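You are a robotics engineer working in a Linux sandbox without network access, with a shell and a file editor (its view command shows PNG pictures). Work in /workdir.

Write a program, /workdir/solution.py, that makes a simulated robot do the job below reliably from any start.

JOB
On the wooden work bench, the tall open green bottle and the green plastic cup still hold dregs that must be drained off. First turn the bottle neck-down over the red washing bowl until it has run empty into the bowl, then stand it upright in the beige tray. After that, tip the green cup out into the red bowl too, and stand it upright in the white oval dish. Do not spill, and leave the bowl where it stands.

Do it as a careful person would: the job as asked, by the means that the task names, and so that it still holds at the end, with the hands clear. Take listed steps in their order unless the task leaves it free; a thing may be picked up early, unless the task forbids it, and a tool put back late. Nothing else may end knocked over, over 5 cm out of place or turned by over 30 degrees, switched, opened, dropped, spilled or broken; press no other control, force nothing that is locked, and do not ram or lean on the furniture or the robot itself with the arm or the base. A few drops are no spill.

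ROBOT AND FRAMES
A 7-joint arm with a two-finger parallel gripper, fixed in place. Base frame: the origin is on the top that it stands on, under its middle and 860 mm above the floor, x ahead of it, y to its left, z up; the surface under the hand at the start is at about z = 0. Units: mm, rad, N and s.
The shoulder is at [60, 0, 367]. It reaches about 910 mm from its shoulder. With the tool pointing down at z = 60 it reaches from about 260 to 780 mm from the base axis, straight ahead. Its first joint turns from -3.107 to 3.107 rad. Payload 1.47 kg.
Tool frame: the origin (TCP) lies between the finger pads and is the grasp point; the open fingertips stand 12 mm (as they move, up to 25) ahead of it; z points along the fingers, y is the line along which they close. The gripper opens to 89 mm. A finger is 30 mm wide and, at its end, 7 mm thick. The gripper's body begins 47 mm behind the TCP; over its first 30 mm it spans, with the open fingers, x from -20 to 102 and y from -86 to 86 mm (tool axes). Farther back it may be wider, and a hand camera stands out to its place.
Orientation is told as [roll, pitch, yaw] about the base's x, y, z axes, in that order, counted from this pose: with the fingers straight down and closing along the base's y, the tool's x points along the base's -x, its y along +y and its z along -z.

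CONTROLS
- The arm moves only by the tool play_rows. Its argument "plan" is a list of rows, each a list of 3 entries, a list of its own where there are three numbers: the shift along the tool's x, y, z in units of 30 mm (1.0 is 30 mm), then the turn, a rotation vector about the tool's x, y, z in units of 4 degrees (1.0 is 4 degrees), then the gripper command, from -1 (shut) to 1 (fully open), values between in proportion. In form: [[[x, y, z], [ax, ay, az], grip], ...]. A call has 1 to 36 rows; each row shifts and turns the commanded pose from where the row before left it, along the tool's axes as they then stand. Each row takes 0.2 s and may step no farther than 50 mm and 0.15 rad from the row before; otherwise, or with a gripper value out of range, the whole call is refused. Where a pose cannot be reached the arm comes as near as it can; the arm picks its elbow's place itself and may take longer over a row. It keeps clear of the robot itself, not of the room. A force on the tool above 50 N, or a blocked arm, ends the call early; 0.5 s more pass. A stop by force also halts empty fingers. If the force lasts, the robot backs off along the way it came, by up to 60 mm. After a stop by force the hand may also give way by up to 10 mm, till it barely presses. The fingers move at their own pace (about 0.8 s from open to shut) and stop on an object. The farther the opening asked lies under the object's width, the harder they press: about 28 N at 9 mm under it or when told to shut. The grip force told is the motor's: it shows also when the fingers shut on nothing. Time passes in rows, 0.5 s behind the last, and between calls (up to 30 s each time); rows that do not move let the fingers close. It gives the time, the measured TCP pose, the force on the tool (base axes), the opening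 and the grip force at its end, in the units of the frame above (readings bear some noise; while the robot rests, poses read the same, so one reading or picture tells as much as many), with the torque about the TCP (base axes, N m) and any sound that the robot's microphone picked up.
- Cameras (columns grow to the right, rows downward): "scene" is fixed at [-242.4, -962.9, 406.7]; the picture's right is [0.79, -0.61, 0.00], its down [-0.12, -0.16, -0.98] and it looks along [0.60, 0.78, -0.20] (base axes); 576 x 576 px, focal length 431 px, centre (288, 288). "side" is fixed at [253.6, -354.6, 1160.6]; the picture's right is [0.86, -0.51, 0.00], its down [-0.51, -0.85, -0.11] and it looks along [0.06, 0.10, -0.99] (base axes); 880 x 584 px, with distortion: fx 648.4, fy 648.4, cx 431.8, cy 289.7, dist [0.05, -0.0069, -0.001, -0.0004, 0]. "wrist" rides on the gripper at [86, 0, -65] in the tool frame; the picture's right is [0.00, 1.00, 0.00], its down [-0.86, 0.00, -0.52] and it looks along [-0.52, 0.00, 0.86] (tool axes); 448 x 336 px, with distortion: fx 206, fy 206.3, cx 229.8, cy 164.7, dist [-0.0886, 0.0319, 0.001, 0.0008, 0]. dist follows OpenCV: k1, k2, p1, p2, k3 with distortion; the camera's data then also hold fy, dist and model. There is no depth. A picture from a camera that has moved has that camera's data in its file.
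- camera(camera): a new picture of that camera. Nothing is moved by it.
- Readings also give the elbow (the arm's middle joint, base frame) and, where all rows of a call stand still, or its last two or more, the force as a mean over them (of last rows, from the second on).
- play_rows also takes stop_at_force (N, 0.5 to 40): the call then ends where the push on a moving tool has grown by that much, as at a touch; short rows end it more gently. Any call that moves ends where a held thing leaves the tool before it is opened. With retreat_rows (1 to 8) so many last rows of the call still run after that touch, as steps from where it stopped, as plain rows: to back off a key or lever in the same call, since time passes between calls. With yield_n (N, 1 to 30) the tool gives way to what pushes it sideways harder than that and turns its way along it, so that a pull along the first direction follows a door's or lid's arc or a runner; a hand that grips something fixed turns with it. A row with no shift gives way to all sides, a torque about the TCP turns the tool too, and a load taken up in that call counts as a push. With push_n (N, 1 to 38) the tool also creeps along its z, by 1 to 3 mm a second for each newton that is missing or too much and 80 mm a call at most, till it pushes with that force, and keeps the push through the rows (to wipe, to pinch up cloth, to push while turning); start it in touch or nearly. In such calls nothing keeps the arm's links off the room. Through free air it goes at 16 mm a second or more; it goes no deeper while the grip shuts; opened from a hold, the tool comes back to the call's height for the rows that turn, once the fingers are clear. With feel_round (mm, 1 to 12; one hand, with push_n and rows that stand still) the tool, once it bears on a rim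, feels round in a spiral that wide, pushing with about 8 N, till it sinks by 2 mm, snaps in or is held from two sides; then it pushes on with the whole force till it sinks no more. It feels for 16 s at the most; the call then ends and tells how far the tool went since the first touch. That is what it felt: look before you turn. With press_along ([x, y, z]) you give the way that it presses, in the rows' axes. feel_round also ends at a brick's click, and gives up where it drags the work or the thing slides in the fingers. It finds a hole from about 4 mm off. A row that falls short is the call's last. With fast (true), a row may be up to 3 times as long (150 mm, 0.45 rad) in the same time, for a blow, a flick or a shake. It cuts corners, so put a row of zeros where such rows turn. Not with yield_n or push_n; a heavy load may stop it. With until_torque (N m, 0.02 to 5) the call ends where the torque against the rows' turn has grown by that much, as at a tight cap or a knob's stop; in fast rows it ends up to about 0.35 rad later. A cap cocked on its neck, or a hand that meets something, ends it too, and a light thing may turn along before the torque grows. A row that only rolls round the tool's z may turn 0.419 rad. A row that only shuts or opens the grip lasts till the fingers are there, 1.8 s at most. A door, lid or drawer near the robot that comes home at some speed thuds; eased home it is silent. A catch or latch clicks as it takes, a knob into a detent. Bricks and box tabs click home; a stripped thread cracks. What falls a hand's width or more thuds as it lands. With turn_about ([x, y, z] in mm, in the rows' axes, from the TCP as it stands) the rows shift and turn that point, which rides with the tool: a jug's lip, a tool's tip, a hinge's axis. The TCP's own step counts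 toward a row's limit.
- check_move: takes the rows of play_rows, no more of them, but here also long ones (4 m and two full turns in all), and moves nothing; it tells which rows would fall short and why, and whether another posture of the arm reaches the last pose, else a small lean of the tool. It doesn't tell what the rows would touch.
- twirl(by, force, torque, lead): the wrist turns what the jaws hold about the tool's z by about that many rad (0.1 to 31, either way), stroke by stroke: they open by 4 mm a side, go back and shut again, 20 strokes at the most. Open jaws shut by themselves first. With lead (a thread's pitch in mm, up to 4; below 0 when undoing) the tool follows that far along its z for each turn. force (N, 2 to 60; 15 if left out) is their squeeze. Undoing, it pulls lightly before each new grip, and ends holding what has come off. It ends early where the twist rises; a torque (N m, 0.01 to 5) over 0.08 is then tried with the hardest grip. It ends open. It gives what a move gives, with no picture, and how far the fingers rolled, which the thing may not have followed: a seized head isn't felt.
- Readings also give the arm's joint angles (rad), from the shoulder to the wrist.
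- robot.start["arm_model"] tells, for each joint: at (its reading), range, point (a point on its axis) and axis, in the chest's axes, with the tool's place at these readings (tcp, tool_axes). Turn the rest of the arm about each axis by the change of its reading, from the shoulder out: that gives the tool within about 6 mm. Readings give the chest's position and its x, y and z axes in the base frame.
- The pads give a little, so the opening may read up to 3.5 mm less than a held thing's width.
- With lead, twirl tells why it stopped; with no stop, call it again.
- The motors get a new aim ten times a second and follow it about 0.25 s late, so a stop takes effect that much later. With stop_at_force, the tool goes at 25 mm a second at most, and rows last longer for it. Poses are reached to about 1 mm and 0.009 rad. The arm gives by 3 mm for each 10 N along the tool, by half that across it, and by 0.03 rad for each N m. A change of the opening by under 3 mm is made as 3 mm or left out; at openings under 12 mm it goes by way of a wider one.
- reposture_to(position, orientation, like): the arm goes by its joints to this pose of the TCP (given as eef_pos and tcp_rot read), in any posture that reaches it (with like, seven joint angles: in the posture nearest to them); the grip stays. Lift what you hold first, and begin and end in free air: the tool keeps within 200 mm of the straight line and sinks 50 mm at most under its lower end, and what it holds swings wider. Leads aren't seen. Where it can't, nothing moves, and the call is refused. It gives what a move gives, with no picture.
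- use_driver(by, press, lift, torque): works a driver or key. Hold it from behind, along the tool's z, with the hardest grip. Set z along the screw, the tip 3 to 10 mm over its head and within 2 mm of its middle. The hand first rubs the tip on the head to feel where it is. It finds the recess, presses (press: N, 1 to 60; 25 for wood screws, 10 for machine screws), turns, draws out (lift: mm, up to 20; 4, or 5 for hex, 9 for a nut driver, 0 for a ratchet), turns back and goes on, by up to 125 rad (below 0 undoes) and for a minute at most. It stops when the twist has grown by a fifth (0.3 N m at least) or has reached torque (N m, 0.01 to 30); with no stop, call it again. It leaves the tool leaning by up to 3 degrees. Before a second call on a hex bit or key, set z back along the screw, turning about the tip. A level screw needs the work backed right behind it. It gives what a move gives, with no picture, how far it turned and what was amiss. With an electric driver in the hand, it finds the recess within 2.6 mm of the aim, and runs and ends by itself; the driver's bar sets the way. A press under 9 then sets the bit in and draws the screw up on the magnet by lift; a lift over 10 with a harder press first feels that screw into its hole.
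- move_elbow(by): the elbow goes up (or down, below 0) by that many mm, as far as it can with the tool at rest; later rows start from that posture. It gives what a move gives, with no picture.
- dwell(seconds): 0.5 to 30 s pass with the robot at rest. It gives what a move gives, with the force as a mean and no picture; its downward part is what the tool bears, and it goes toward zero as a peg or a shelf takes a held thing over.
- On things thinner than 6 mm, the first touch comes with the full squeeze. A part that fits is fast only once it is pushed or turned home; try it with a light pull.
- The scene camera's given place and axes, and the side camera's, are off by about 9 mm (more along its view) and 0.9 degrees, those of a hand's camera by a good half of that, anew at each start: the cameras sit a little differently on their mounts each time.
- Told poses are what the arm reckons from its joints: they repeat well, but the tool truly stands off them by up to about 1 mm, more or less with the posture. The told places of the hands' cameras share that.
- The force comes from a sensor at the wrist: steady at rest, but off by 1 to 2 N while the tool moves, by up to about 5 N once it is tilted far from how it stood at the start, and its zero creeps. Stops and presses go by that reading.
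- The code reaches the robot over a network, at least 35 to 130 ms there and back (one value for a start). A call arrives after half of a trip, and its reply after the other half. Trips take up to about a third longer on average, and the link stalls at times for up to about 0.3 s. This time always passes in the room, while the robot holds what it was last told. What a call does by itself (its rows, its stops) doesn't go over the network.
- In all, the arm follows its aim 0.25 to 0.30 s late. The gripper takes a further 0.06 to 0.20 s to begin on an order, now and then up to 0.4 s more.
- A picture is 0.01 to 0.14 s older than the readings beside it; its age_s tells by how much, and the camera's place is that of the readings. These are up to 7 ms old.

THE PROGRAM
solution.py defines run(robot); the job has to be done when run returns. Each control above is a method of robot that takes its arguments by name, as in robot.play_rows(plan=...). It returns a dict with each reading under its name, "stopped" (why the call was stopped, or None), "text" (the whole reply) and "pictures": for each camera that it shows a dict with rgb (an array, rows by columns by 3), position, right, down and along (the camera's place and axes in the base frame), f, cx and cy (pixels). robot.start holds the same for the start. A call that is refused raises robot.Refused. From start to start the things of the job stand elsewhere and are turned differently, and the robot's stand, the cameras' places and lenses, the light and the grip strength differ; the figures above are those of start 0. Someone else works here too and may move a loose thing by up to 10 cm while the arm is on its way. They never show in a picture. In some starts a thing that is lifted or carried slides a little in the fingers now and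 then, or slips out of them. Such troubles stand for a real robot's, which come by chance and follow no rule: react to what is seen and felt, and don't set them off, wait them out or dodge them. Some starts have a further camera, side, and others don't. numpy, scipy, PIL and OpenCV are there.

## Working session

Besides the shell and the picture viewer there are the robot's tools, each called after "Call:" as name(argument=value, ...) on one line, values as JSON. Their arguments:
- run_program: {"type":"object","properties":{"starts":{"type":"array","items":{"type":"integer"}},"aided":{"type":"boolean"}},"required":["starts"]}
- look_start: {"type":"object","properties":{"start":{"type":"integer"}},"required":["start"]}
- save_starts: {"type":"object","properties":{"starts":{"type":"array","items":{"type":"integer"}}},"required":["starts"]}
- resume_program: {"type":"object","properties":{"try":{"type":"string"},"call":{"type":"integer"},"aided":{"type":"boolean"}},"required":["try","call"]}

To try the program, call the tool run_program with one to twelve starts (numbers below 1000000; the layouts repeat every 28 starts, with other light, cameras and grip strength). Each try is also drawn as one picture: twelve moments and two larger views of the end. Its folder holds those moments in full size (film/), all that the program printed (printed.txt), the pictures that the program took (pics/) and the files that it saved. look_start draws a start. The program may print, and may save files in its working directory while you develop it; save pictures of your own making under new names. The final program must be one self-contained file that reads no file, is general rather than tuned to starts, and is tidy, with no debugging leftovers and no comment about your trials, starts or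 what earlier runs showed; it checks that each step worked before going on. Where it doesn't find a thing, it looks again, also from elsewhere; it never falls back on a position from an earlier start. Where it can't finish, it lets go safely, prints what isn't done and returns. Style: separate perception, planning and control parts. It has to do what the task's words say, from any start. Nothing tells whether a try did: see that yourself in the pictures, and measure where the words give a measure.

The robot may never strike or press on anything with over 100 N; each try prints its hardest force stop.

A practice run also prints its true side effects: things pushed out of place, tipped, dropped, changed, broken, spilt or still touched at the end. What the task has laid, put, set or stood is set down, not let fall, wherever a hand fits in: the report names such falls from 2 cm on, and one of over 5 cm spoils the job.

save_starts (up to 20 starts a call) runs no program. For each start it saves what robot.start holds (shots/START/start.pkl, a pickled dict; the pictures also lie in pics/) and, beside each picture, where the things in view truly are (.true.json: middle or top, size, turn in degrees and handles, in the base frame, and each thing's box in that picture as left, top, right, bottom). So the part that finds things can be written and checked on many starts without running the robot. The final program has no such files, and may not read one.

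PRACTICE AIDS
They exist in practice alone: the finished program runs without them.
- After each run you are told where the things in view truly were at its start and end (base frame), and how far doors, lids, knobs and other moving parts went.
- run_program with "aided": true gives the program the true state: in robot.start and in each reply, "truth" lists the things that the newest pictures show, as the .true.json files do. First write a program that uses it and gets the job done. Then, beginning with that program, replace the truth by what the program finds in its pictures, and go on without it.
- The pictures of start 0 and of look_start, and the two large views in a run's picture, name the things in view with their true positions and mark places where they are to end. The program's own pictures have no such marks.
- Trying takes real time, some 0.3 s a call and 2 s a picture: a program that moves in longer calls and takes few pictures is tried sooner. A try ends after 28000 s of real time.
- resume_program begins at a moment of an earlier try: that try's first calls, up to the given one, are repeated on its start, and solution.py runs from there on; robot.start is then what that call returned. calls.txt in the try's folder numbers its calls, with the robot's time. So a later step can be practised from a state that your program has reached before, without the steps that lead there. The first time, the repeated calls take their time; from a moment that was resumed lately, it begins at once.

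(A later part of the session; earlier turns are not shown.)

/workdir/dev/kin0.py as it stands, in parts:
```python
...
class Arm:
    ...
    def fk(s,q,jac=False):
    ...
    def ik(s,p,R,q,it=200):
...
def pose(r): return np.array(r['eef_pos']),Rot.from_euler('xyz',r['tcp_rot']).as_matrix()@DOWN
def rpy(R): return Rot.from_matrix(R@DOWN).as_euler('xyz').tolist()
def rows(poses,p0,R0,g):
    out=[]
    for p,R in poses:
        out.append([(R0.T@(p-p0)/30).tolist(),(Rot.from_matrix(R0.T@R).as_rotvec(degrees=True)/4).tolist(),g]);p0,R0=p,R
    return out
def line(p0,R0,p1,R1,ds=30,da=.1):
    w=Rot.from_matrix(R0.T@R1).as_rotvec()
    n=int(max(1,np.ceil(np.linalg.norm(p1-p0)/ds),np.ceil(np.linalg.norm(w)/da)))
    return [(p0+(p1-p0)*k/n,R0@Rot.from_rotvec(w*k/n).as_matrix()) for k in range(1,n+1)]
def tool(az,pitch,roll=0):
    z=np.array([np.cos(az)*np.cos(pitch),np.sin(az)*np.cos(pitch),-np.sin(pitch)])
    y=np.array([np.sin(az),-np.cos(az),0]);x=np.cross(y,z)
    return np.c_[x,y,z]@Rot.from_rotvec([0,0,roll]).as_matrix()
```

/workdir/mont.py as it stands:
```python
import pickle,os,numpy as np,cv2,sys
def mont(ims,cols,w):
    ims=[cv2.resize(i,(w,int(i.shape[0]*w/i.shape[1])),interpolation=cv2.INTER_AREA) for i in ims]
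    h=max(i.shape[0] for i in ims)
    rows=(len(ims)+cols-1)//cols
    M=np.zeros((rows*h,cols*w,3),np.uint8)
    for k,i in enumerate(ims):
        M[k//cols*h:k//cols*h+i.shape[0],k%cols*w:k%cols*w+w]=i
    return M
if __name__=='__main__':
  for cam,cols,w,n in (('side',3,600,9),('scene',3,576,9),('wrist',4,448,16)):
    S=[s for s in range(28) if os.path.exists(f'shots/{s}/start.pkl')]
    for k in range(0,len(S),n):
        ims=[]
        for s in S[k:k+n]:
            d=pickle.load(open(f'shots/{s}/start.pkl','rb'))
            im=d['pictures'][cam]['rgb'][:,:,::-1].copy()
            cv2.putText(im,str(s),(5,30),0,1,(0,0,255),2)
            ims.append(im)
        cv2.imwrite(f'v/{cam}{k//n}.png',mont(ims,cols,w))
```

Call:
run_program(starts=[2], aided=true)

```text
start 2: the program ran to its end; ended at 32 s after 17 calls; force stops 0; side effects: none; picture: runs/003_start2/film.png
truly, at the start (base frame, mm): toilet cleaner bottle middle [488.0, 452.0, 132.0], turned -123.0 degrees; washing bowl middle [368.0, 594.0, 40.0], turned 45.0 degrees; welcome tray middle [151.0, 402.0, 18.0], turned 44.0 degrees; dosing cup middle [298.0, 312.0, 35.0], turned 13.0 degrees; soap dish middle [236.0, 130.0, 26.0], turned -102.0 degrees
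truly, at the end (base frame, mm): toilet cleaner bottle middle [488.0, 452.0, 132.0], turned -123.0 degrees; washing bowl middle [368.0, 594.0, 40.0], turned 45.0 degrees; welcome tray middle [151.0, 402.0, 18.0], turned 44.0 degrees; dosing cup middle [298.0, 312.0, 35.0], turned 13.0 degrees; soap dish middle [236.0, 130.0, 26.0], turned -102.0 degrees
-0.003, 1.004, 0.003]
elbow: [36.9, -35.1, 661.8]
chest position: [-0.1, 0.1, 367.0]
chest axes: [[1.0, 0.0, 0.0], [0.0, 1.0, 0.0], [0.0, 0.0, 1.0]] 1.0918118953704834
ask [0.6, -0.5, -0.3, 1.8, 0.5, 0.6, 0.0] [520.882 132.763 808.642] [-1.1911808481233637, 0.890783719953189, 2.5274615533421967]
time_s: 16.0
eef_pos: [520.8, 132.2, 809.0]
tcp_rot: [-1.187, 0.888, 2.533]
force: [0.2, -0.1, 0.4]
wrist_torque: [-0.02, 0.06, 0.03]
opening: 88.9
finger_force: 0.0
joint angles: [0.588, -0.496, -0.295, 1.792, 0.51, 0.611, -0.003]
elbow: [-10.7, -66.2, 649.1]
chest position: [-0.1, 0.1, 367.0]
chest axes: [[1.0, 0.0, 0.0], [0.0, 1.0, 0.0], [0.0, 0.0, 1.0]] 1.226060152053833
rows 15 t 19.6 real 2.9049017429351807 pred [ 1.156 -0.194 -0.44   2.603  0.396 -0.39  -0.383] got [1.152, -0.182, -0.447, 2.602, 0.358, -0.405, -0.342] [501.9, 301.0, 399.4] [500, 300, 400] None []
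   fk [502.518 300.509 400.446] [-0.001 -0.002 -0.001]
rows 5 t 21.2 real 1.4638752937316895 pred [ 1.239  0.33  -0.696  2.631 -0.03  -1.324  0.217] got [1.182, 0.311, -0.642, 2.63, -0.045, -1.314, 0.188] [500.7, 300.2, 400.1] [500, 300, 400] None []
   fk [501.02  300.001 400.564] [ 0.001 -0.001  0.001]
rows 16 t 25.1 real 3.4730684757232666 pred [ 0.95   0.278 -0.38   2.632 -0.016 -1.322  1.606] got [0.951, 0.279, -0.377, 2.63, -0.01, -1.323, 1.604] [500.2, 300.5, 400.1] [500, 300, 400] None []
   fk [500.271 300.343 400.698] [-0.    -0.     0.001]
rows 13 t 28.3 real 3.1233935356140137 pred [ 0.771  0.264 -0.187  2.632 -0.01  -1.322  2.851] got [0.785, 0.26, -0.199, 2.632, -0.003, -1.311, 2.855] [500.6, 300.3, 400.3] [500, 300, 400] None []
   fk [500.913 299.84  400.052] [-0.001 -0.002  0.001]
dict_keys(['stopped', 'text', 'taken', 'truth', 'pictures']) taken
time_s: 29.9
eef_pos: [500.5, 300.3, 400.3]
tcp_rot: [-1.559, -1.231, 2.156]
force: [0.0, -0.2, 0.4]
mean force: [0.05, -0.2, 0.42]
wrist_torque: [-0.02, 0.06, 0.03]
opening: 88.9
finger_force: 0.0
joint angles: [0.785, 0.26, -0.199, 2.632, -0.003, -1.311, 2.854]
elbow: [156.0, 81.1, 637.0]
chest position: [-0.1, 0.1, 367.0]
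chest axes: [[1.0, 0.0, 0.0], [0.0, 1.0, 0.0], [0.0, 0.0, 1.0]]
time_s: 31.9
eef_pos: [500.8, 300.4, 400.3]
tcp_rot: [-1.559, -1.231, 2.156]
force: [-0.1, 0.0, 0.4]
wrist_torque: [-0.03, 0.07, 0.0]
opening: 88.9
finger_force: 0.1
joint angles: [-0.456, 0.586, 1.201, 2.625, 0.075, -1.33, 2.241]
elbow: [241.2, -34.0, 601.0]
chest position: [-0.1, 0.1, 367.0]
chest axes: [[1.0, 0.0, 0.0], [0.0, 1.0, 0.0], [0.0, 0.0, 1.0]]
```

```bash
cd /workdir; ls runs/003_start2 runs/003_start2/*/; head -c 5500 runs/003_start2/printed.txt; cat runs/003_start2/calls.txt
```

```text
runs/003_start2:
calls.txt
film
film.png
pics
printed.txt
solution.py

runs/003_start2/film/:
00_0s.png
01_7s.png
02_7s.png
03_13s.png
04_13s.png
05_20s.png
06_20s.png
07_25s.png
08_25s.png
09_28s.png
10_28s.png
11_32s.png

runs/003_start2/pics/:
000_scene.json
000_scene.png
000_side.json
000_side.png
000_wrist.json
000_wrist.png
019_scene.json
019_scene.png
['Refused', '__class__', '__delattr__', '__dict__', '__dir__', '__doc__', '__eq__', '__firstlineno__', '__format__', '__ge__', '__getattr__', '__getattribute__', '__getstate__', '__gt__', '__hash__', '__init__', '__init_subclass__', '__le__', '__lt__', '__module__', '__ne__', '__new__', '__reduce__', '__reduce_ex__', '__repr__', '__setattr__', '__sizeof__', '__static_attributes__', '__str__', '__subclasshook__', '__weakref__', '_answer', '_n', 'start']
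dict_keys(['stopped', 'text', 'time_s', 'eef_pos', 'tcp_rot', 'force', 'wrist_torque', 'opening', 'finger_force', 'joint angles', 'elbow', 'chest position', 'chest axes', 'truth', 'pictures', 'arm_model'])
[[ 0.  0.  1.]
 [ 0. -1.  0.]
 [ 1.  0.  0.]]
rows 3 t 1.2 real 1.1009242534637451 pred [ 1.302 -0.454 -0.591  2.139 -0.251  1.393 -2.337] got [1.288, -0.449, -0.579, 2.14, -0.246, 1.393, -2.342] [373.8, 200.1, 415.8] [374, 200, 416] None []
   fk [373.416 200.081 415.584] [-0.001 -0.     0.001]
time_s: 1.2
eef_pos: [373.8, 200.1, 415.8]
tcp_rot: [-0.002, 0.0, 0.0]
force: [0.0, -0.1, 0.1]
wrist_torque: [0.01, 0.0, -0.01]
opening: 88.9
finger_force: 0.1
joint angles: [1.288, -0.449, -0.579, 2.14, -0.246, 1.393, -2.342]
elbow: [63.1, -92.1, 650.3]
joints allow a turn about the tool's z of: [5.76, -1.745]
chest position: [-0.1, 0.1, 367.0]
chest axes: [[1.0, 0.0, 0.0], [0.0, 1.0, 0.0], [0.0, 0.0, 1.0]]
dict_keys(['stopped', 'text', 'time_s', 'eef_pos', 'tcp_rot', 'force', 'wrist_torque', 'opening', 'finger_force', 'joint angles', 'elbow', "joints allow a turn about the tool's z of", 'chest position', 'chest axes', 'truth', 'pictures'])
rows 7 t 3.3 real 1.5345711708068848 pred [ 1.048 -0.83  -0.699  2.268 -0.495  1.572 -2.609] got [1.044, -0.829, -0.698, 2.269, -0.492, 1.567, -2.615] [374.3, -0.3, 415.8] [374, 0, 416] None []
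   fk [374.321   0.11  415.696] [0.001 0.001 0.001]
rows 5 t 4.9 real 1.2018518447875977 pred [ 1.141 -0.696 -1.044  2.061 -0.589  1.494 -2.872] got [1.147, -0.703, -1.045, 2.059, -0.595, 1.501, -2.868] [449.8, -100.2, 400.2] [450, -100, 400] None []
   fk [ 449.531 -100.367  400.286] [-0.     0.001 -0.001]
[1.145, -0.705, -1.044, 2.061, -0.595, 1.499, -2.866] 7.5
rows 8 t 9.7 real 1.7511067390441895 pred [ 1.214 -0.655 -0.632  2.233 -0.37   1.471 -2.415] got [1.229, -0.656, -0.641, 2.232, -0.379, 1.471, -2.407] [374.6, 114.8, 415.5] [374, 114, 416] None []
   fk [374.865 114.901 415.238] [ 0.001 -0.     0.   ]
{'stopped': None, 'text': 'would fall short: row 2 (row 2: joint 7 at its end (1 is at the shoulder); short by 328.0 mm and 0.0 rad; no clear posture reaches the last pose from here)', 'would fall short': 'row 2 (row 2: joint 7 at its end (1 is at the shoulder); short by 328.0 mm and 0.0 rad; no clear posture reaches the last pose from here)', 'truth': [{'name': 'toilet cleaner bottle', 'centre': [488.0, 452.0, 132.0], 'size': [88.0, 70.0, 263.0], 'yaw': -123.0, 'tilt': 0, 'foot_top_z': [0.0, 263.0]}, {'name': 'washing bowl', 'centre': [368.0, 594.0, 40.0], 'size': [232.0, 232.0, 81.0], 'yaw': 45.0, 'tilt': 0, 'foot_top_z': [0.0, 81.0]}, {'name': 'welcome tray', 'centre': [151.0, 402.0, 18.0], 'size': [220.0, 140.0, 35.0], 'yaw': 44.0, 'tilt': 0, 'foot_top_z': [0.0, 35.0]}, {'name': 'dosing cup', 'centre': [298.0, 312.0, 35.0], 'size': [72.0, 68.0, 70.0], 'yaw': 13.0, 'tilt': 0, 'foot_top_z': [0.0, 70.0]}, {'name': 'soap dish', 'centre': [236.0, 130.0, 26.0], 'size': [140.0, 96.0, 53.0], 'yaw': -102.0, 'tilt': 0, 'foot_top_z': [0.0, 53.0]}], 'pictures': {}}
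{'stopped': None, 'text': 'every row is in reach', 'every row is in reach': '', 'truth': [{'name': 'toilet cleaner bottle', 'centre': [488.0, 452.0, 132.0], 'size': [88.0, 70.0, 263.0], 'yaw': -123.0, 'tilt': 0, 'foot_top_z': [0.0, 263.0]}, {'name': 'washing bowl', 'centre': [368.0, 594.0, 40.0], 'size': [232.0, 232.0, 81.0], 'yaw': 45.0, 'tilt': 0, 'foot_top_z': [0.0, 81.0]}, {'name': 'welcome tray', 'centre': [151.0, 402.0, 18.0], 'size': [220.0, 140.0, 35.0], 'yaw': 44.0, 'tilt': 0, 'foot_top_z': [0.0, 35.0]}, {'name': 'dosing cup', 'centre': [298.0, 312.0, 35.0], 'size': [72.0, 68.0, 70.0], 'yaw': 13.0, 'tilt': 0, 'foot_top_z': [0.0, 70.0]}, {'name': 'soap dish', 'centre': [236.0, 130.0, 26.0], 'size': [140.0, 96.0, 53.0], 'yaw': -102.0, 'tilt': 0, 'foot_top_z': [0.0, 53.0]}], 'pictures': {}}
ask [0.3, -0.3, 0, 2, 0, 1.0, 0.0] [525.637 144.082 504.6  ] [-8.041483393617099e-05, 0.4416890901680981, -2.8417462084609184]
time_s: 13.3
eef_pos: [525.4, 143.8, 504.4]
tcp_rot: [0.0, 0.443, -2.843]
force: [-0.3, -0.1, 0.2]
wrist_torque: [0.02, -0.02, 0.0]
opening: 88.9
finger_force: 0.0
joint angles: [0.319, -0.302, -0.017, 2.004, -0.009, 0.997, 0.007]
elbow: [25.1, -12.9, 662.1]
chest position: [-0.1, 0.1, 367.0]
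chest axes: [[1.0, 0.0, 0.0], [0.0, 1.0, 0.0], [0.0, 0.0, 1.0]] 2.730459690093994
ask [0.6, -0.3, -0.3, 2, 0, 1.0, 0.0] [528.923 139.565 497.919] [-0.09620532074925658, 0.42726908644469463, -2.869017940143242]
time_s: 14.5
eef_pos: [528.4, 139.6, 497.6]
tcp_rot: [-0.096, 0.424, -2.869]
force: [-0.2, -0.2, 0.4]
wrist_torque: [0.01, 0.0, 0.01]
opening: 88.9
finger_force: 0.0
joint angles: [0.607, -0.298, -0.305, 1.998, -0.003, 1.004, 0.003]
elbow: [36.9, -35.1, 661.8]
chest position: [-0.1, 0.1, 367.0]
chest axes: [[1.0, 0.0, 0.0], [0.0, 1.0, 0.0], [0.0, 0.0, 1.0]] 1.0918118953704834
ask [0.6, -0.5, -0.3, 1.8, 0.5, 0.6, 0.0] [520.882 132.763 808.642] [-1.1911808481233637, 0.890783719953189, 2.5274615533421967]
time_s: 16.0
eef_pos: [520.8, 132.2, 809.0]
tcp_rot: [-11 1.2 s play_rows
2 3.3 s play_rows
3 4.9 s play_rows
4 7.5 s play_rows
5 9.7 s play_rows
6 9.8 s check_move
7 9.8 s check_move
8 13.3 s reposture_to
9 14.5 s reposture_to
10 16.0 s reposture_to
11 19.6 s play_rows
12 21.2 s play_rows
13 25.1 s play_rows
14 28.3 s play_rows
15 28.3 s camera
16 29.9 s dwell
17 31.9 s move_elbow
```

```bash
cd /workdir; cat > solution.py <<'E'
import sys; sys.path.insert(0,'/workdir/dev')
from kin0 import *
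def run(robot):
    arm=Arm(robot.start); r=robot.start
    def show(tag):
        b=[t for t in r.get('truth',[]) if 'toilet' in t['name']]
        print(tag,r['time_s'],r['eef_pos'],r['opening'],r['finger_force'],r.get('mean force',r['force']),r['wrist_torque'],r['stopped'],[l for l in r['text'].split('\n') if l.split(':')[0] not in ('time_s','eef_pos','tcp_rot','force','mean force','wrist_torque','opening','finger_force','joint angles','elbow','chest position','chest axes',"joints allow a turn about the tool's z of")],[{k:v for k,v in x.items() if k not in('name','size','box')} for x in b])
    def path(L,g):
        nonlocal r
        for k in range(0,len(L),36):
            p0,R0=pose(r); r=robot.play_rows(plan=rows(L[k:k+36],p0,R0,g))
    def go(p,R,g=1,ds=30):
        p0,R0=pose(r); path(line(p0,R0,np.array(p,float),R,ds),g)
    def rep(p,R,like):
        nonlocal r
        q=arm.ik(np.array(p,float),R,like); print('q',q)
        r=robot.reposture_to(position=list(map(float,p)),orientation=rpy(R),like=q.tolist())
    az=np.radians(57); R=tool(az,0.25); B=np.array([488,452,130.]); g=B-R[:,2]*6
    rep(g-R[:,2]*90+[0,0,150],R,[0.9,0.3,0,2.5,0,-1,0])
    robot.camera(camera='wrist')
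    go(g-R[:,2]*90,R); robot.camera(camera='wrist')
    go(g,R,ds=15); robot.camera(camera='wrist');show('at')
    r=robot.play_rows(plan=[[[0,0,0],[0,0,0],-1]]); show('shut')
    r=robot.dwell(seconds=1); show('dwell')
    go(g+[0,0,100],R,-1,ds=15); show('lift'); robot.camera(camera='wrist')
    r=robot.dwell(seconds=1); show('dwell')
    lip=R.T@(np.array([488,452,263.])-g)
    ax=np.array([np.cos(az),np.sin(az),0]); bowl=np.array([368,594,0.])
    def at(t):
        Rt=Rot.from_rotvec(-ax*np.radians(t)).as_matrix()@R
        z=np.interp(t,[0,60,90,120,150,180],[363,270,200,150,125,120])
        d=np.interp(t,[0,60,90,180],[150,50,15,0])
        m=bowl+[0,0,z]+d*np.array([ax[1],-ax[0],0])
        return m-Rt@lip,Rt
    go(*at(0),-1)
    path([at(t) for t in range(5,61,5)],-1); show(60)
    for t in range(70,171,10):
        path([at(t-5),at(t)],-1); show(t)
        if t in(100,110,120,170): robot.camera(camera='wrist');robot.camera(camera='scene')
        r=robot.dwell(seconds=1); show('  dw')
    for k in range(4):
        r=robot.dwell(seconds=2); show('  dw')
    path([at(t) for t in range(165,-1,-5)],-1); show(0)
    r=robot.dwell(seconds=1); show('  dw'); robot.camera(camera='wrist')
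E
```

```text
(no output)
```

Call:
run_program(starts=[2], aided=true)

```text
start 2: the program crashed; ended at 35 s after 32 calls; force stops 0; side effects: bleach bottle tipped; bleach bottle is still touched; dosing cup is still touched; picture: runs/004_start2/film.png
truly, at the start (base frame, mm): toilet cleaner bottle middle [488.0, 452.0, 132.0], turned -123.0 degrees; washing bowl middle [368.0, 594.0, 40.0], turned 45.0 degrees; welcome tray middle [151.0, 402.0, 18.0], turned 44.0 degrees; dosing cup middle [298.0, 312.0, 35.0], turned 13.0 degrees; soap dish middle [236.0, 130.0, 26.0], turned -102.0 degrees
truly, at the end (base frame, mm): toilet cleaner bottle middle [479.0, 523.0, 215.0], turned -123.0 degrees; washing bowl middle [368.0, 594.0, 40.0], turned 45.0 degrees; welcome tray middle [151.0, 402.0, 18.0], turned 44.0 degrees; dosing cup middle [299.0, 312.0, 35.0], turned 13.0 degrees; soap dish middle [236.0, 130.0, 26.0], turned -102.0 degrees; white toothbrush head middle [468.0, 776.0, 185.0], turned 45.0 degrees; electric toothbrush on button middle [477.0, 768.0, 115.0], slid to -0.0 (shut 0.0, open 3.0); electric toothbrush middle [467.0, 778.0, 86.0], turned 45.0 degrees; guest shampoo bottle middle [566.0, 820.0, 39.0], turned 55.0 degrees; battery tester test button middle [258.0, 775.0, 19.0], slid to -0.0 (shut 0.0, open 3.0); battery tester middle [234.0, 799.0, 20.0], turned 45.0 degrees; battery charger charge button middle [157.0, 742.0, 19.0], slid to -0.0 (shut 0.0, open 3.0)
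truly, parts that move: electric toothbrush on button slides from 0 (shut) to 3 (open) mm: -0 at the start, -0 to -0 on the way, -0 at the end; battery tester test button slides from 0 (shut) to 3 (open) mm: -0 at the start, -0 to -0 on the way, -0 at the end; battery charger charge button slides from 0 (shut) to 3 (open) mm: -0 at the start, -0 to -0 on the way, -0 at the end
142.0, 258.0]}]
90 24.7 [486.7, 509.3, 200.4] 67.5 27.1 [0.3, -0.1, -0.4] [-0.03, 0.11, 0.05] None [] [{'centre': [491.0, 514.0, 201.0], 'yaw': -123.0, 'tilt': 90, 'foot_top_z': [165.0, 236.0]}]
  dw 26.2 [487.2, 509.0, 200.1] 67.5 27.1 [0.18, -0.24, -0.52] [-0.03, 0.09, 0.06] None [] [{'centre': [492.0, 514.0, 200.0], 'yaw': -123.0, 'tilt': 90, 'foot_top_z': [164.0, 236.0]}]
100 27.4 [484.6, 511.7, 206.4] 67.5 27.1 [-0.1, -0.4, -0.2] [-0.07, 0.09, 0.02] None [] [{'centre': [489.0, 516.0, 206.0], 'yaw': -123.0, 'tilt': 100, 'foot_top_z': [150.0, 263.0]}]
  dw 29.1 [484.4, 511.6, 206.5] 67.5 26.7 [-0.04, -0.23, -0.19] [-0.05, 0.08, 0.03] None [] [{'centre': [489.0, 516.0, 207.0], 'yaw': -123.0, 'tilt': 100, 'foot_top_z': [150.0, 263.0]}]
110 30.1 [478.4, 515.7, 212.2] 67.5 26.9 [0.1, -0.2, -0.1] [-0.06, 0.06, 0.03] None [] [{'centre': [483.0, 520.0, 212.0], 'yaw': -123.0, 'tilt': 110, 'foot_top_z': [135.0, 290.0]}]
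  dw 31.7 [478.5, 515.4, 211.7] 67.5 26.7 [0.09, -0.09, -0.27] [-0.03, 0.05, 0.02] None [] [{'centre': [483.0, 520.0, 212.0], 'yaw': -123.0, 'tilt': 110, 'foot_top_z': [135.0, 289.0]}]
120 32.8 [474.2, 518.9, 214.2] 67.5 26.6 [0.1, -0.3, 0.0] [-0.06, 0.07, 0.04] stopped in row 2: the arm was blocked; the commanded pose is now the measured one ['the wrist leant on something, up to 15 N', 'stops so far: 1', 'stopped in row 2: the arm was blocked; the commanded pose is now the measured one'] [{'centre': [479.0, 524.0, 215.0], 'yaw': -123.0, 'tilt': 115, 'foot_top_z': [128.0, 302.0]}]
  dw 34.5 [474.3, 518.8, 214.1] 67.5 25.7 [0.11, -0.14, -0.03] [-0.05, 0.07, 0.03] None ['stops so far: 1'] [{'centre': [479.0, 523.0, 215.0], 'yaw': -123.0, 'tilt': 115, 'foot_top_z': [128.0, 302.0]}]
Traceback (most recent call last):
  File "solution.py", line 38, in run
    path([at(t-5),at(t)],-1); show(t)
    ~~~~^^^^^^^^^^^^^^^^^^^^
  File "solution.py", line 11, in path
    p0,R0=pose(r); r=robot.play_rows(plan=rows(L[k:k+36],p0,R0,g))
                     ~~~~~~~~~~~~~~~^^^^^^^^^^^^^^^^^^^^^^^^^^^^^^
Refused: row 1 steps farther than a row can; nothing moved
```

```bash
cd /workdir; cut -c1-260 runs/004_start2/printed.txt | head -16; python3 - <<'E'
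import glob,cv2
from mont import mont
fs=sorted(glob.glob('runs/004_start2/pics/*.png'))[3:]
print(fs)
cv2.imwrite('v/c.png',mont([cv2.imread(f) for f in fs if 'wrist' in f],3,448))
E
```

```text
q [ 0.671  0.39  -0.107  2.602 -0.452 -1.201  0.106]
at 7.3 [485.3, 447.2, 131.7] 88.9 0.1 [-0.3, -0.3, 0.0] [-0.02, 0.0, -0.01] None [] [{'centre': [488.0, 452.0, 132.0], 'yaw': -123.0, 'tilt': 0, 'foot_top_z': [0.0, 263.0]}]
shut 9.2 [485.5, 447.3, 132.8] 67.5 27.3 [-0.37, -0.17, 1.98] [-0.05, -0.01, 0.03] None [] [{'centre': [489.0, 452.0, 132.0], 'yaw': -123.0, 'tilt': 0, 'foot_top_z': [0.0, 263.0]}]
dwell 10.7 [485.5, 447.3, 132.8] 67.5 26.9 [-0.37, -0.18, 3.82] [-0.14, 0.04, 0.01] None [] [{'centre': [489.0, 452.0, 132.0], 'yaw': -123.0, 'tilt': 0, 'foot_top_z': [0.0, 263.0]}]
lift 12.7 [485.2, 446.3, 230.0] 67.5 27.2 [-0.1, -0.1, -0.6] [-0.05, 0.01, 0.0] None [] [{'centre': [489.0, 451.0, 229.0], 'yaw': -123.0, 'tilt': 0, 'foot_top_z': [97.0, 361.0]}]
dwell 14.3 [485.1, 446.2, 231.0] 67.5 26.8 [0.06, -0.17, -0.57] [-0.05, 0.02, 0.02] None [] [{'centre': [489.0, 451.0, 230.0], 'yaw': -123.0, 'tilt': 0, 'foot_top_z': [98.0, 361.0]}]
60 18.6 [502.1, 500.3, 204.8] 67.5 26.7 [0.1, -0.1, -0.6] [-0.02, 0.09, 0.03] None [] [{'centre': [507.0, 505.0, 204.0], 'yaw': -123.0, 'tilt': 60, 'foot_top_z': [107.0, 301.0]}]
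70 19.6 [501.5, 501.1, 202.1] 67.5 26.8 [0.1, -0.2, -0.6] [-0.02, 0.1, 0.04] None [] [{'centre': [506.0, 506.0, 202.0], 'yaw': -123.0, 'tilt': 70, 'foot_top_z': [123.0, 281.0]}]
  dw 21.1 [501.6, 500.9, 201.9] 67.5 27.3 [0.12, -0.2, -0.53] [-0.02, 0.1, 0.03] None [] [{'centre': [506.0, 505.0, 202.0], 'yaw': -123.0, 'tilt': 70, 'foot_top_z': [123.0, 281.0]}]
80 22.1 [495.4, 504.1, 200.0] 67.5 26.9 [0.2, -0.2, -1.1] [0.02, 0.06, 0.05] None [] [{'centre': [500.0, 509.0, 200.0], 'yaw': -123.0, 'tilt': 80, 'foot_top_z': [142.0, 258.0]}]
  dw 23.7 [495.6, 504.2, 200.2] 67.5 27.0 [0.03, -0.24, -0.54] [-0.02, 0.09, 0.05] None [] [{'centre': [500.0, 509.0, 200.0], 'yaw': -123.0, 'tilt': 80, 'foot_top_z': [142.0, 258.0]}]
90 24.7 [486.7, 509.3, 200.4] 67.5 27.1 [0.3, -0.1, -0.4] [-0.03, 0.11, 0.05] None [] [{'centre': [491.0, 514.0, 201.0], 'yaw': -123.0, 'tilt': 90, 'foot_top_z': [165.0, 236.0]}]
  dw 26.2 [487.2, 509.0, 200.1] 67.5 27.1 [0.18, -0.24, -0.52] [-0.03, 0.09, 0.06] None [] [{'centre': [492.0, 514.0, 200.0], 'yaw': -123.0, 'tilt': 90, 'foot_top_z': [164.0, 236.0]}]
100 27.4 [484.6, 511.7, 206.4] 67.5 27.1 [-0.1, -0.4, -0.2] [-0.07, 0.09, 0.02] None [] [{'centre': [489.0, 516.0, 206.0], 'yaw': -123.0, 'tilt': 100, 'foot_top_z': [150.0, 263.0]}]
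  dw 29.1 [484.4, 511.6, 206.5] 67.5 26.7 [-0.04, -0.23, -0.19] [-0.05, 0.08, 0.03] None [] [{'centre': [489.0, 516.0, 207.0], 'yaw': -123.0, 'tilt': 100, 'foot_top_z': [150.0, 263.0]}]
110 30.1 [478.4, 515.7, 212.2] 67.5 26.9 [0.1, -0.2, -0.1] [-0.06, 0.06, 0.03] None [] [{'centre': [483.0, 520.0, 212.0], 'yaw': -123.0, 'tilt': 110, 'foot_top_z': [135.0, 290.0]}]
['runs/004_start2/pics/002_wrist.png', 'runs/004_start2/pics/005_wrist.png', 'runs/004_start2/pics/007_wrist.png', 'runs/004_start2/pics/012_wrist.png', 'runs/004_start2/pics/025_wrist.png', 'runs/004_start2/pics/026_scene.png', 'runs/004_start2/pics/029_wrist.png', 'runs/004_start2/pics/030_scene.png', 'runs/004_start2/pics/033_wrist.png', 'runs/004_start2/pics/034_scene.png']
```

View /workdir/v/c.png

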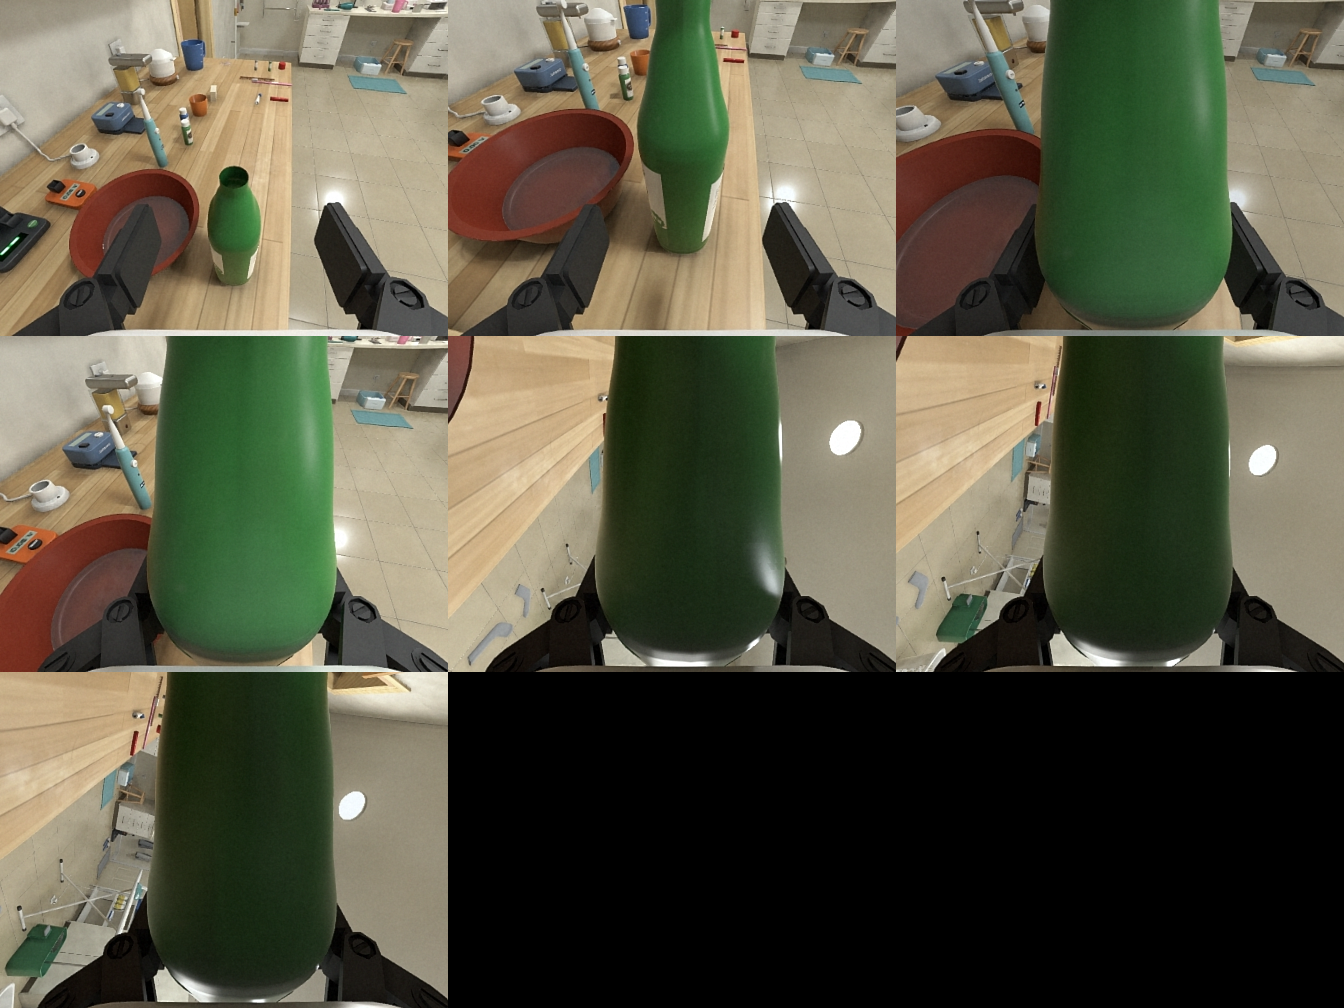

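View /workdir/runs/004_start2/film.png

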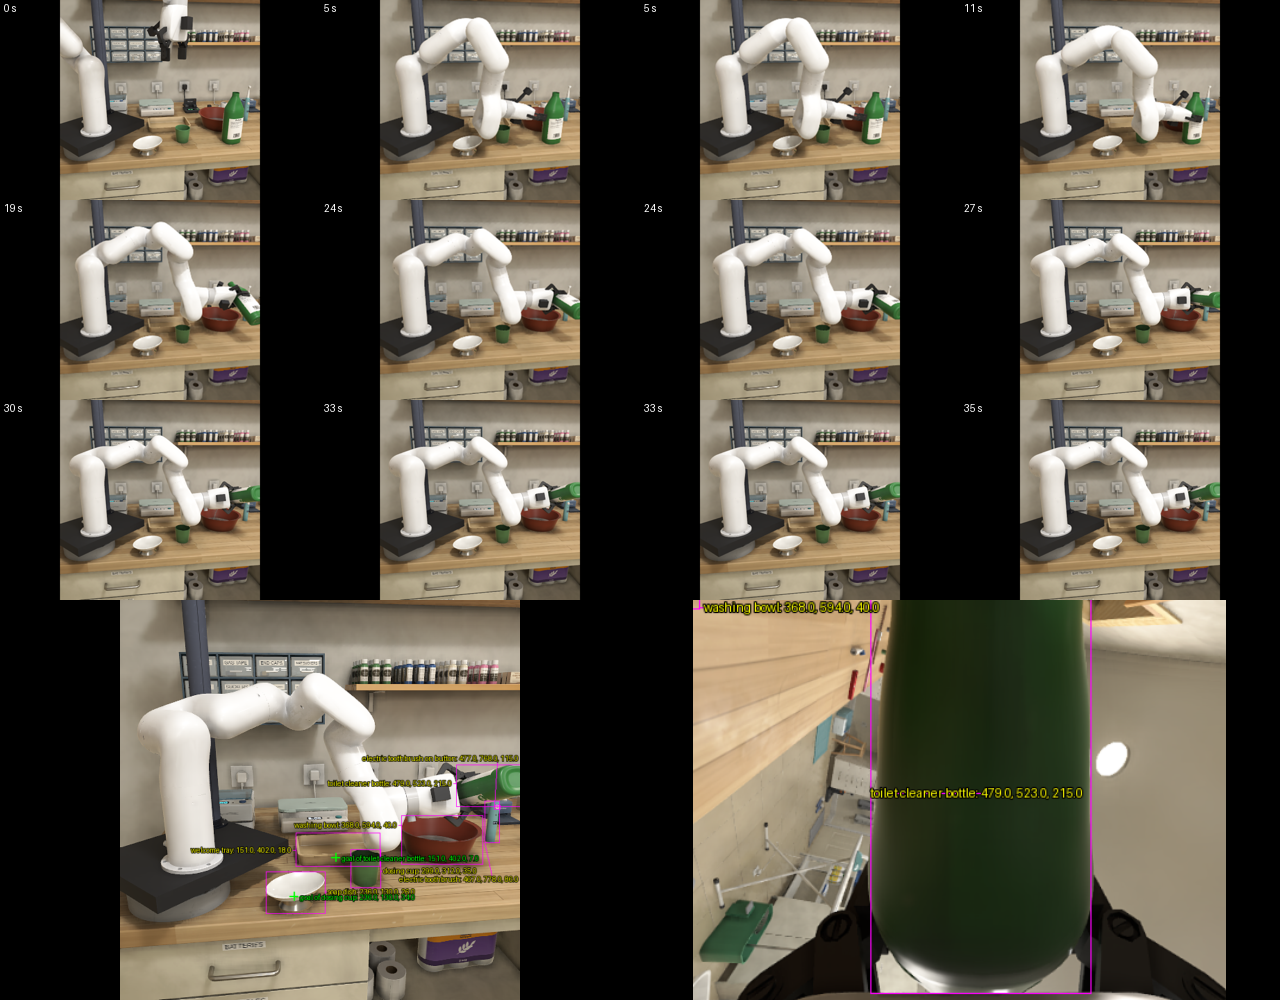

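```bash
cd /workdir; cat > solution.py <<'E'
import sys; sys.path.insert(0,'/workdir/dev')
from kin0 import *
def run(robot):
    arm=Arm(robot.start); r=robot.start
    T={t['name']:np.array(t['centre']) for t in r['truth']}
    ax=np.array([t for t in r['truth'] if 'drawer' in t['name']][0]['axis']); v=-ax; u=np.array([v[1],-v[0],0])
    mid=(T['washing bowl']+T['dosing cup'])/2
    rng=np.random.default_rng(int(abs(mid[0])))
    def pts(q):
        t,R,J,F=arm.fk(q,True)
        return np.array([F[2][0]@arm.P[3]+F[2][1],F[4][0]@arm.P[5]+F[4][1],t,t+R@[90,0,-65],t+R@[0,0,-200]])
    def ok(q):
        P=pts(q); return P[:,2].min()>360 and (P@v).max()<260 and P[1:,0].min()>170 and P[0,0]>-20
    q=np.array(r['joint angles']); data=[]
    while len(data)<40:
        n=rng.uniform([-1.6,-.6,-2,.8,-3,-1.4,-3],[1.6,1.2,2,2.7,3,2.2,3])
        P=pts(n)
        if np.linalg.norm(P[2,:2]-mid[:2])>330 or P[1:,2].max()>620: continue
        if not all(ok(q+(n-q)*k) for k in np.linspace(.1,1,12)): continue
        p,R=arm.fk(n)
        try: r=robot.reposture_to(position=p.tolist(),orientation=rpy(R),like=n.tolist())
        except robot.Refused as e: print('refused',e); continue
        q=np.array(r['joint angles']); print(np.abs(q-n).max(),r['stopped'],r['time_s'])
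        d={'q':q,'eef':r['eef_pos'],'rot':r['tcp_rot'],'force':r['force']}
        for c in ('scene','side'): d[c]=robot.camera(camera=c)['pictures'][c]
        data.append(d)
    pickle.dump(data,open('arm.pkl','wb'))
E
```

```text
(no output)
```

Call:
run_program(starts=[5,0], aided=true)

```text
start 5: the program crashed; ended at 0 s after 0 calls; force stops 0; side effects: none; picture: runs/005_start5/film.png
truly, at the start (base frame, mm): toilet cleaner bottle middle [163.0, 281.0, 132.0], turned -33.0 degrees; washing bowl middle [364.0, 175.0, 40.0], turned -132.0 degrees; welcome tray middle [643.0, 308.0, 18.0], turned 42.0 degrees; dosing cup middle [327.0, 432.0, 35.0], turned 155.0 degrees; soap dish middle [546.0, 648.0, 26.0], turned -61.0 degrees; white toothbrush head middle [310.0, 2.0, 185.0], turned -135.0 degrees; guest shower gel bottle middle [595.0, -130.0, 509.0], turned -138.0 degrees; guest conditioner bottle middle [543.0, -184.0, 509.0], turned -129.0 degrees; guest shower gel bottle middle [623.0, -101.0, 509.0], turned -139.0 degrees; guest conditioner bottle middle [515.0, -213.0, 509.0], turned -133.0 degrees; guest conditioner cap middle [543.0, -184.0, 544.0], turned -129.0 degrees; guest shower gel bottle middle [653.0, -72.0, 509.0], turned -132.0 degrees; guest shower gel cap middle [623.0, -101.0, 544.0], turned -139.0 degrees; guest conditioner cap middle [515.0, -213.0, 544.0], turned -133.0 degrees; electric toothbrush on button middle [301.0, 10.0, 115.0], slid to -0.0 (shut 0.0, open 3.0); guest shower gel cap middle [653.0, -72.0, 544.0], turned -132.0 degrees
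truly, at the end (base frame, mm): toilet cleaner bottle middle [163.0, 281.0, 132.0], turned -33.0 degrees; washing bowl middle [364.0, 175.0, 40.0], turned -132.0 degrees; welcome tray middle [643.0, 308.0, 18.0], turned 42.0 degrees; dosing cup middle [327.0, 432.0, 35.0], turned 155.0 degrees; soap dish middle [546.0, 648.0, 26.0], turned -61.0 degrees; white toothbrush head middle [310.0, 2.0, 185.0], turned -135.0 degrees; guest shower gel bottle middle [595.0, -130.0, 509.0], turned -138.0 degrees; guest conditioner bottle middle [543.0, -184.0, 509.0], turned -129.0 degrees; guest shower gel bottle middle [623.0, -101.0, 509.0], turned -139.0 degrees; guest conditioner bottle middle [515.0, -213.0, 509.0], turned -133.0 degrees; guest conditioner cap middle [543.0, -184.0, 544.0], turned -129.0 degrees; guest shower gel bottle middle [653.0, -72.0, 509.0], turned -132.0 degrees; guest shower gel cap middle [623.0, -101.0, 544.0], turned -139.0 degrees; guest conditioner cap middle [515.0, -213.0, 544.0], turned -133.0 degrees; electric toothbrush on button middle [301.0, 10.0, 115.0], slid to -0.0 (shut 0.0, open 3.0); guest shower gel cap middle [653.0, -72.0, 544.0], turned -132.0 degrees
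truly, parts that move: electric toothbrush on button slides from 0 (shut) to 3 (open) mm: -0 at the start, -0 to -0 on the way, -0 at the end
Traceback (most recent call last):
  File "solution.py", line 6, in run
    ax=np.array([t for t in r['truth'] if 'drawer' in t['name']][0]['axis']); v=-ax; u=np.array([v[1],-v[0],0])
                ~~~~~~~~~~~~~~~~~~~~~~~~~~~~~~~~~~~~~~~~~~~~~~~~^^^
IndexError: list index out of range

start 0: the program ran to its end; ended at 167 s after 122 calls; force stops 0; side effects: none; picture: runs/005_start0/film.png
truly, at the start (base frame, mm): toilet cleaner bottle middle [620.0, -551.0, 132.0], turned -99.0 degrees; washing bowl middle [549.0, -345.0, 40.0], turned -45.0 degrees; welcome tray middle [347.0, -134.0, 18.0], turned -30.0 degrees; dosing cup middle [367.0, -494.0, 35.0], turned -146.0 degrees; soap dish middle [92.0, -199.0, 26.0], turned 0.0 degrees; guest shampoo bottle middle [670.0, -15.0, 509.0], turned -38.0 degrees; guest shampoo bottle middle [700.0, -43.0, 509.0], turned -40.0 degrees; guest shampoo cap middle [670.0, -15.0, 544.0], turned -38.0 degrees; tape drawer middle [587.0, 174.0, 365.0], slid to 0.0 (shut 0.0, open 110.0); washer seals drawer middle [587.0, 174.0, 440.0], slid to 0.0 (shut 0.0, open 110.0); guest shampoo cap middle [700.0, -43.0, 544.0], turned -40.0 degrees; guest shampoo bottle middle [728.0, -70.0, 509.0], turned -46.0 degrees; mat suckers drawer middle [587.0, 174.0, 515.0], slid to 0.0 (shut 0.0, open 110.0); guest shampoo cap middle [728.0, -70.0, 544.0], turned -46.0 degrees; ultraviolet steriliser start button middle [498.0, -39.0, 46.0], slid to -0.0 (shut 0.0, open 3.0); nipples drawer middle [506.0, 255.0, 365.0], slid to 0.0 (shut 0.0, open 110.0)
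truly, at the end (base frame, mm): toilet cleaner bottle middle [620.0, -551.0, 132.0], turned -99.0 degrees; washing bowl middle [549.0, -345.0, 40.0], turned -45.0 degrees; welcome tray middle [347.0, -134.0, 18.0], turned -30.0 degrees; dosing cup middle [367.0, -494.0, 35.0], turned -146.0 degrees; soap dish middle [92.0, -199.0, 26.0], turned 0.0 degrees
truly, parts that move: tape drawer slides from 0 (shut) to 110 (open) mm: 0 at the start, 0 to 0 on the way, 0 at the end; washer seals drawer slides from 0 (shut) to 110 (open) mm: 0 at the start, 0 to 0 on the way, 0 at the end; mat suckers drawer slides from 0 (shut) to 110 (open) mm: 0 at the start, 0 to 0 on the way, 0 at the end; ultraviolet steriliser start button slides from 0 (shut) to 3 (open) mm: -0 at the start, -0 to -0 on the way, -0 at the end; nipples drawer slides from 0 (shut) to 110 (open) mm: 0 at the start, 0 to 0 on the way, 0 at the end; electric toothbrush on button slides from 0 (shut) to 3 (open) mm: -0 at the start, -0 to -0 on the way, -0 at the end; battery tester test button slides from 0 (shut) to 3 (open) mm: -0 at the start, -0 to -0 on the way, -0 at the end
0.04217983301863126 None 3.7
0.008044672144955634 None 6.4
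0.06374079725579618 None 11.7
0.05021842231586171 None 16.8
0.015535271250804783 None 19.9
0.21094995432530436 None 22.4
0.022683288499734555 None 27.4
0.04464548077448838 None 32.2
0.3899807311263388 None 34.6
0.062121726066550975 None 41.0
0.08455170626707598 None 45.7
0.12535964188392423 None 49.2
0.4692225513746381 None 53.5
0.056915453849917697 None 55.7
0.11425810739742004 None 61.2
0.011362887938639155 None 64.1
0.00927011967282293 None 67.9
0.5783740463557923 None 72.6
0.04470042545326447 None 76.4
0.011739984414737684 None 81.8
refused it found no way there; nothing moved
0.06914514084471995 None 87.8
0.034464085820005305 None 94.5
0.43963589823650323 None 100.2
0.016617117493481492 None 102.7
0.06997675468206399 None 105.6
refused it found no way there; nothing moved
0.05403005004844774 None 108.8
0.062220805425658915 None 112.9
0.06501162274031813 None 116.4
0.2997444661897286 None 119.4
0.07558581389548003 None 124.9
0.5593818143914838 None 128.9
0.11510096737793313 None 135.1
0.04927322611841728 None 141.1
0.007238866301549879 None 147.0
0.13400593792305482 None 152.3
0.008214455887184946 None 154.4
0.05927186145248115 None 160.7
0.01603117904487239 None 162.6
0.043809795499315185 None 164.6
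0.08948343908262812 None 167.2
```

```bash
cd /workdir; python3 - <<'E'
s=open('solution.py').read()
s=s.replace("ax=np.array([t for t in r['truth'] if 'drawer' in t['name']][0]['axis'])","ax=np.array([-.707,.707,0])")
s=s.replace("print(np.abs(q-n).max(),r['stopped'],r['time_s'])","log.write(f'{n} {q-n} {r[\"time_s\"]}\\n');log.flush()").replace("data=[]","data=[]; log=open('log.txt','w')")
open('solution.py','w').write(s)
E
ls runs/005_start0 | head
```

```text
arm.pkl
calls.txt
film
film.png
pics
printed.txt
solution.py
```

Call:
run_program(starts=[5], aided=true)

```text
start 5: the program ran to its end; ended at 178 s after 122 calls; force stops 0; side effects: none; picture: runs/006_start5/film.png
truly, at the start (base frame, mm): toilet cleaner bottle middle [163.0, 281.0, 132.0], turned -33.0 degrees; washing bowl middle [364.0, 175.0, 40.0], turned -132.0 degrees; welcome tray middle [643.0, 308.0, 18.0], turned 42.0 degrees; dosing cup middle [327.0, 432.0, 35.0], turned 155.0 degrees; soap dish middle [546.0, 648.0, 26.0], turned -61.0 degrees; white toothbrush head middle [310.0, 2.0, 185.0], turned -135.0 degrees; guest shower gel bottle middle [595.0, -130.0, 509.0], turned -138.0 degrees; guest conditioner bottle middle [543.0, -184.0, 509.0], turned -129.0 degrees; guest shower gel bottle middle [623.0, -101.0, 509.0], turned -139.0 degrees; guest conditioner bottle middle [515.0, -213.0, 509.0], turned -133.0 degrees; guest conditioner cap middle [543.0, -184.0, 544.0], turned -129.0 degrees; guest shower gel bottle middle [653.0, -72.0, 509.0], turned -132.0 degrees; guest shower gel cap middle [623.0, -101.0, 544.0], turned -139.0 degrees; guest conditioner cap middle [515.0, -213.0, 544.0], turned -133.0 degrees; electric toothbrush on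 button middle [301.0, 10.0, 115.0], slid to -0.0 (shut 0.0, open 3.0); guest shower gel cap middle [653.0, -72.0, 544.0], turned -132.0 degrees
truly, at the end (base frame, mm): toilet cleaner bottle middle [163.0, 281.0, 132.0], turned -33.0 degrees; washing bowl middle [364.0, 175.0, 40.0], turned -132.0 degrees; welcome tray middle [643.0, 308.0, 18.0], turned 42.0 degrees; dosing cup middle [327.0, 432.0, 35.0], turned 155.0 degrees; soap dish middle [546.0, 648.0, 26.0], turned -61.0 degrees
truly, parts that move: electric toothbrush on button slides from 0 (shut) to 3 (open) mm: -0 at the start, -0 to -0 on the way, -0 at the end; mat suckers drawer slides from 0 (shut) to 110 (open) mm: 0 at the start, 0 to 0 on the way, 0 at the end; washer seals drawer slides from 0 (shut) to 110 (open) mm: 0 at the start, 0 to 0 on the way, 0 at the end; ultraviolet steriliser start button slides from 0 (shut) to 3 (open) mm: -0 at the start, -0 to -0 on the way, -0 at the end; tape drawer slides from 0 (shut) to 110 (open) mm: 0 at the start, 0 to 0 on the way, 0 at the end; end caps drawer slides from 0 (shut) to 110 (open) mm: 0 at the start, 0 to 0 on the way, 0 at the end; shower aerators drawer slides from 0 (shut) to 110 (open) mm: 0 at the start, 0 to 0 on the way, 0 at the end
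refused it found no way there; nothing moved
refused it found no way there; nothing moved
```

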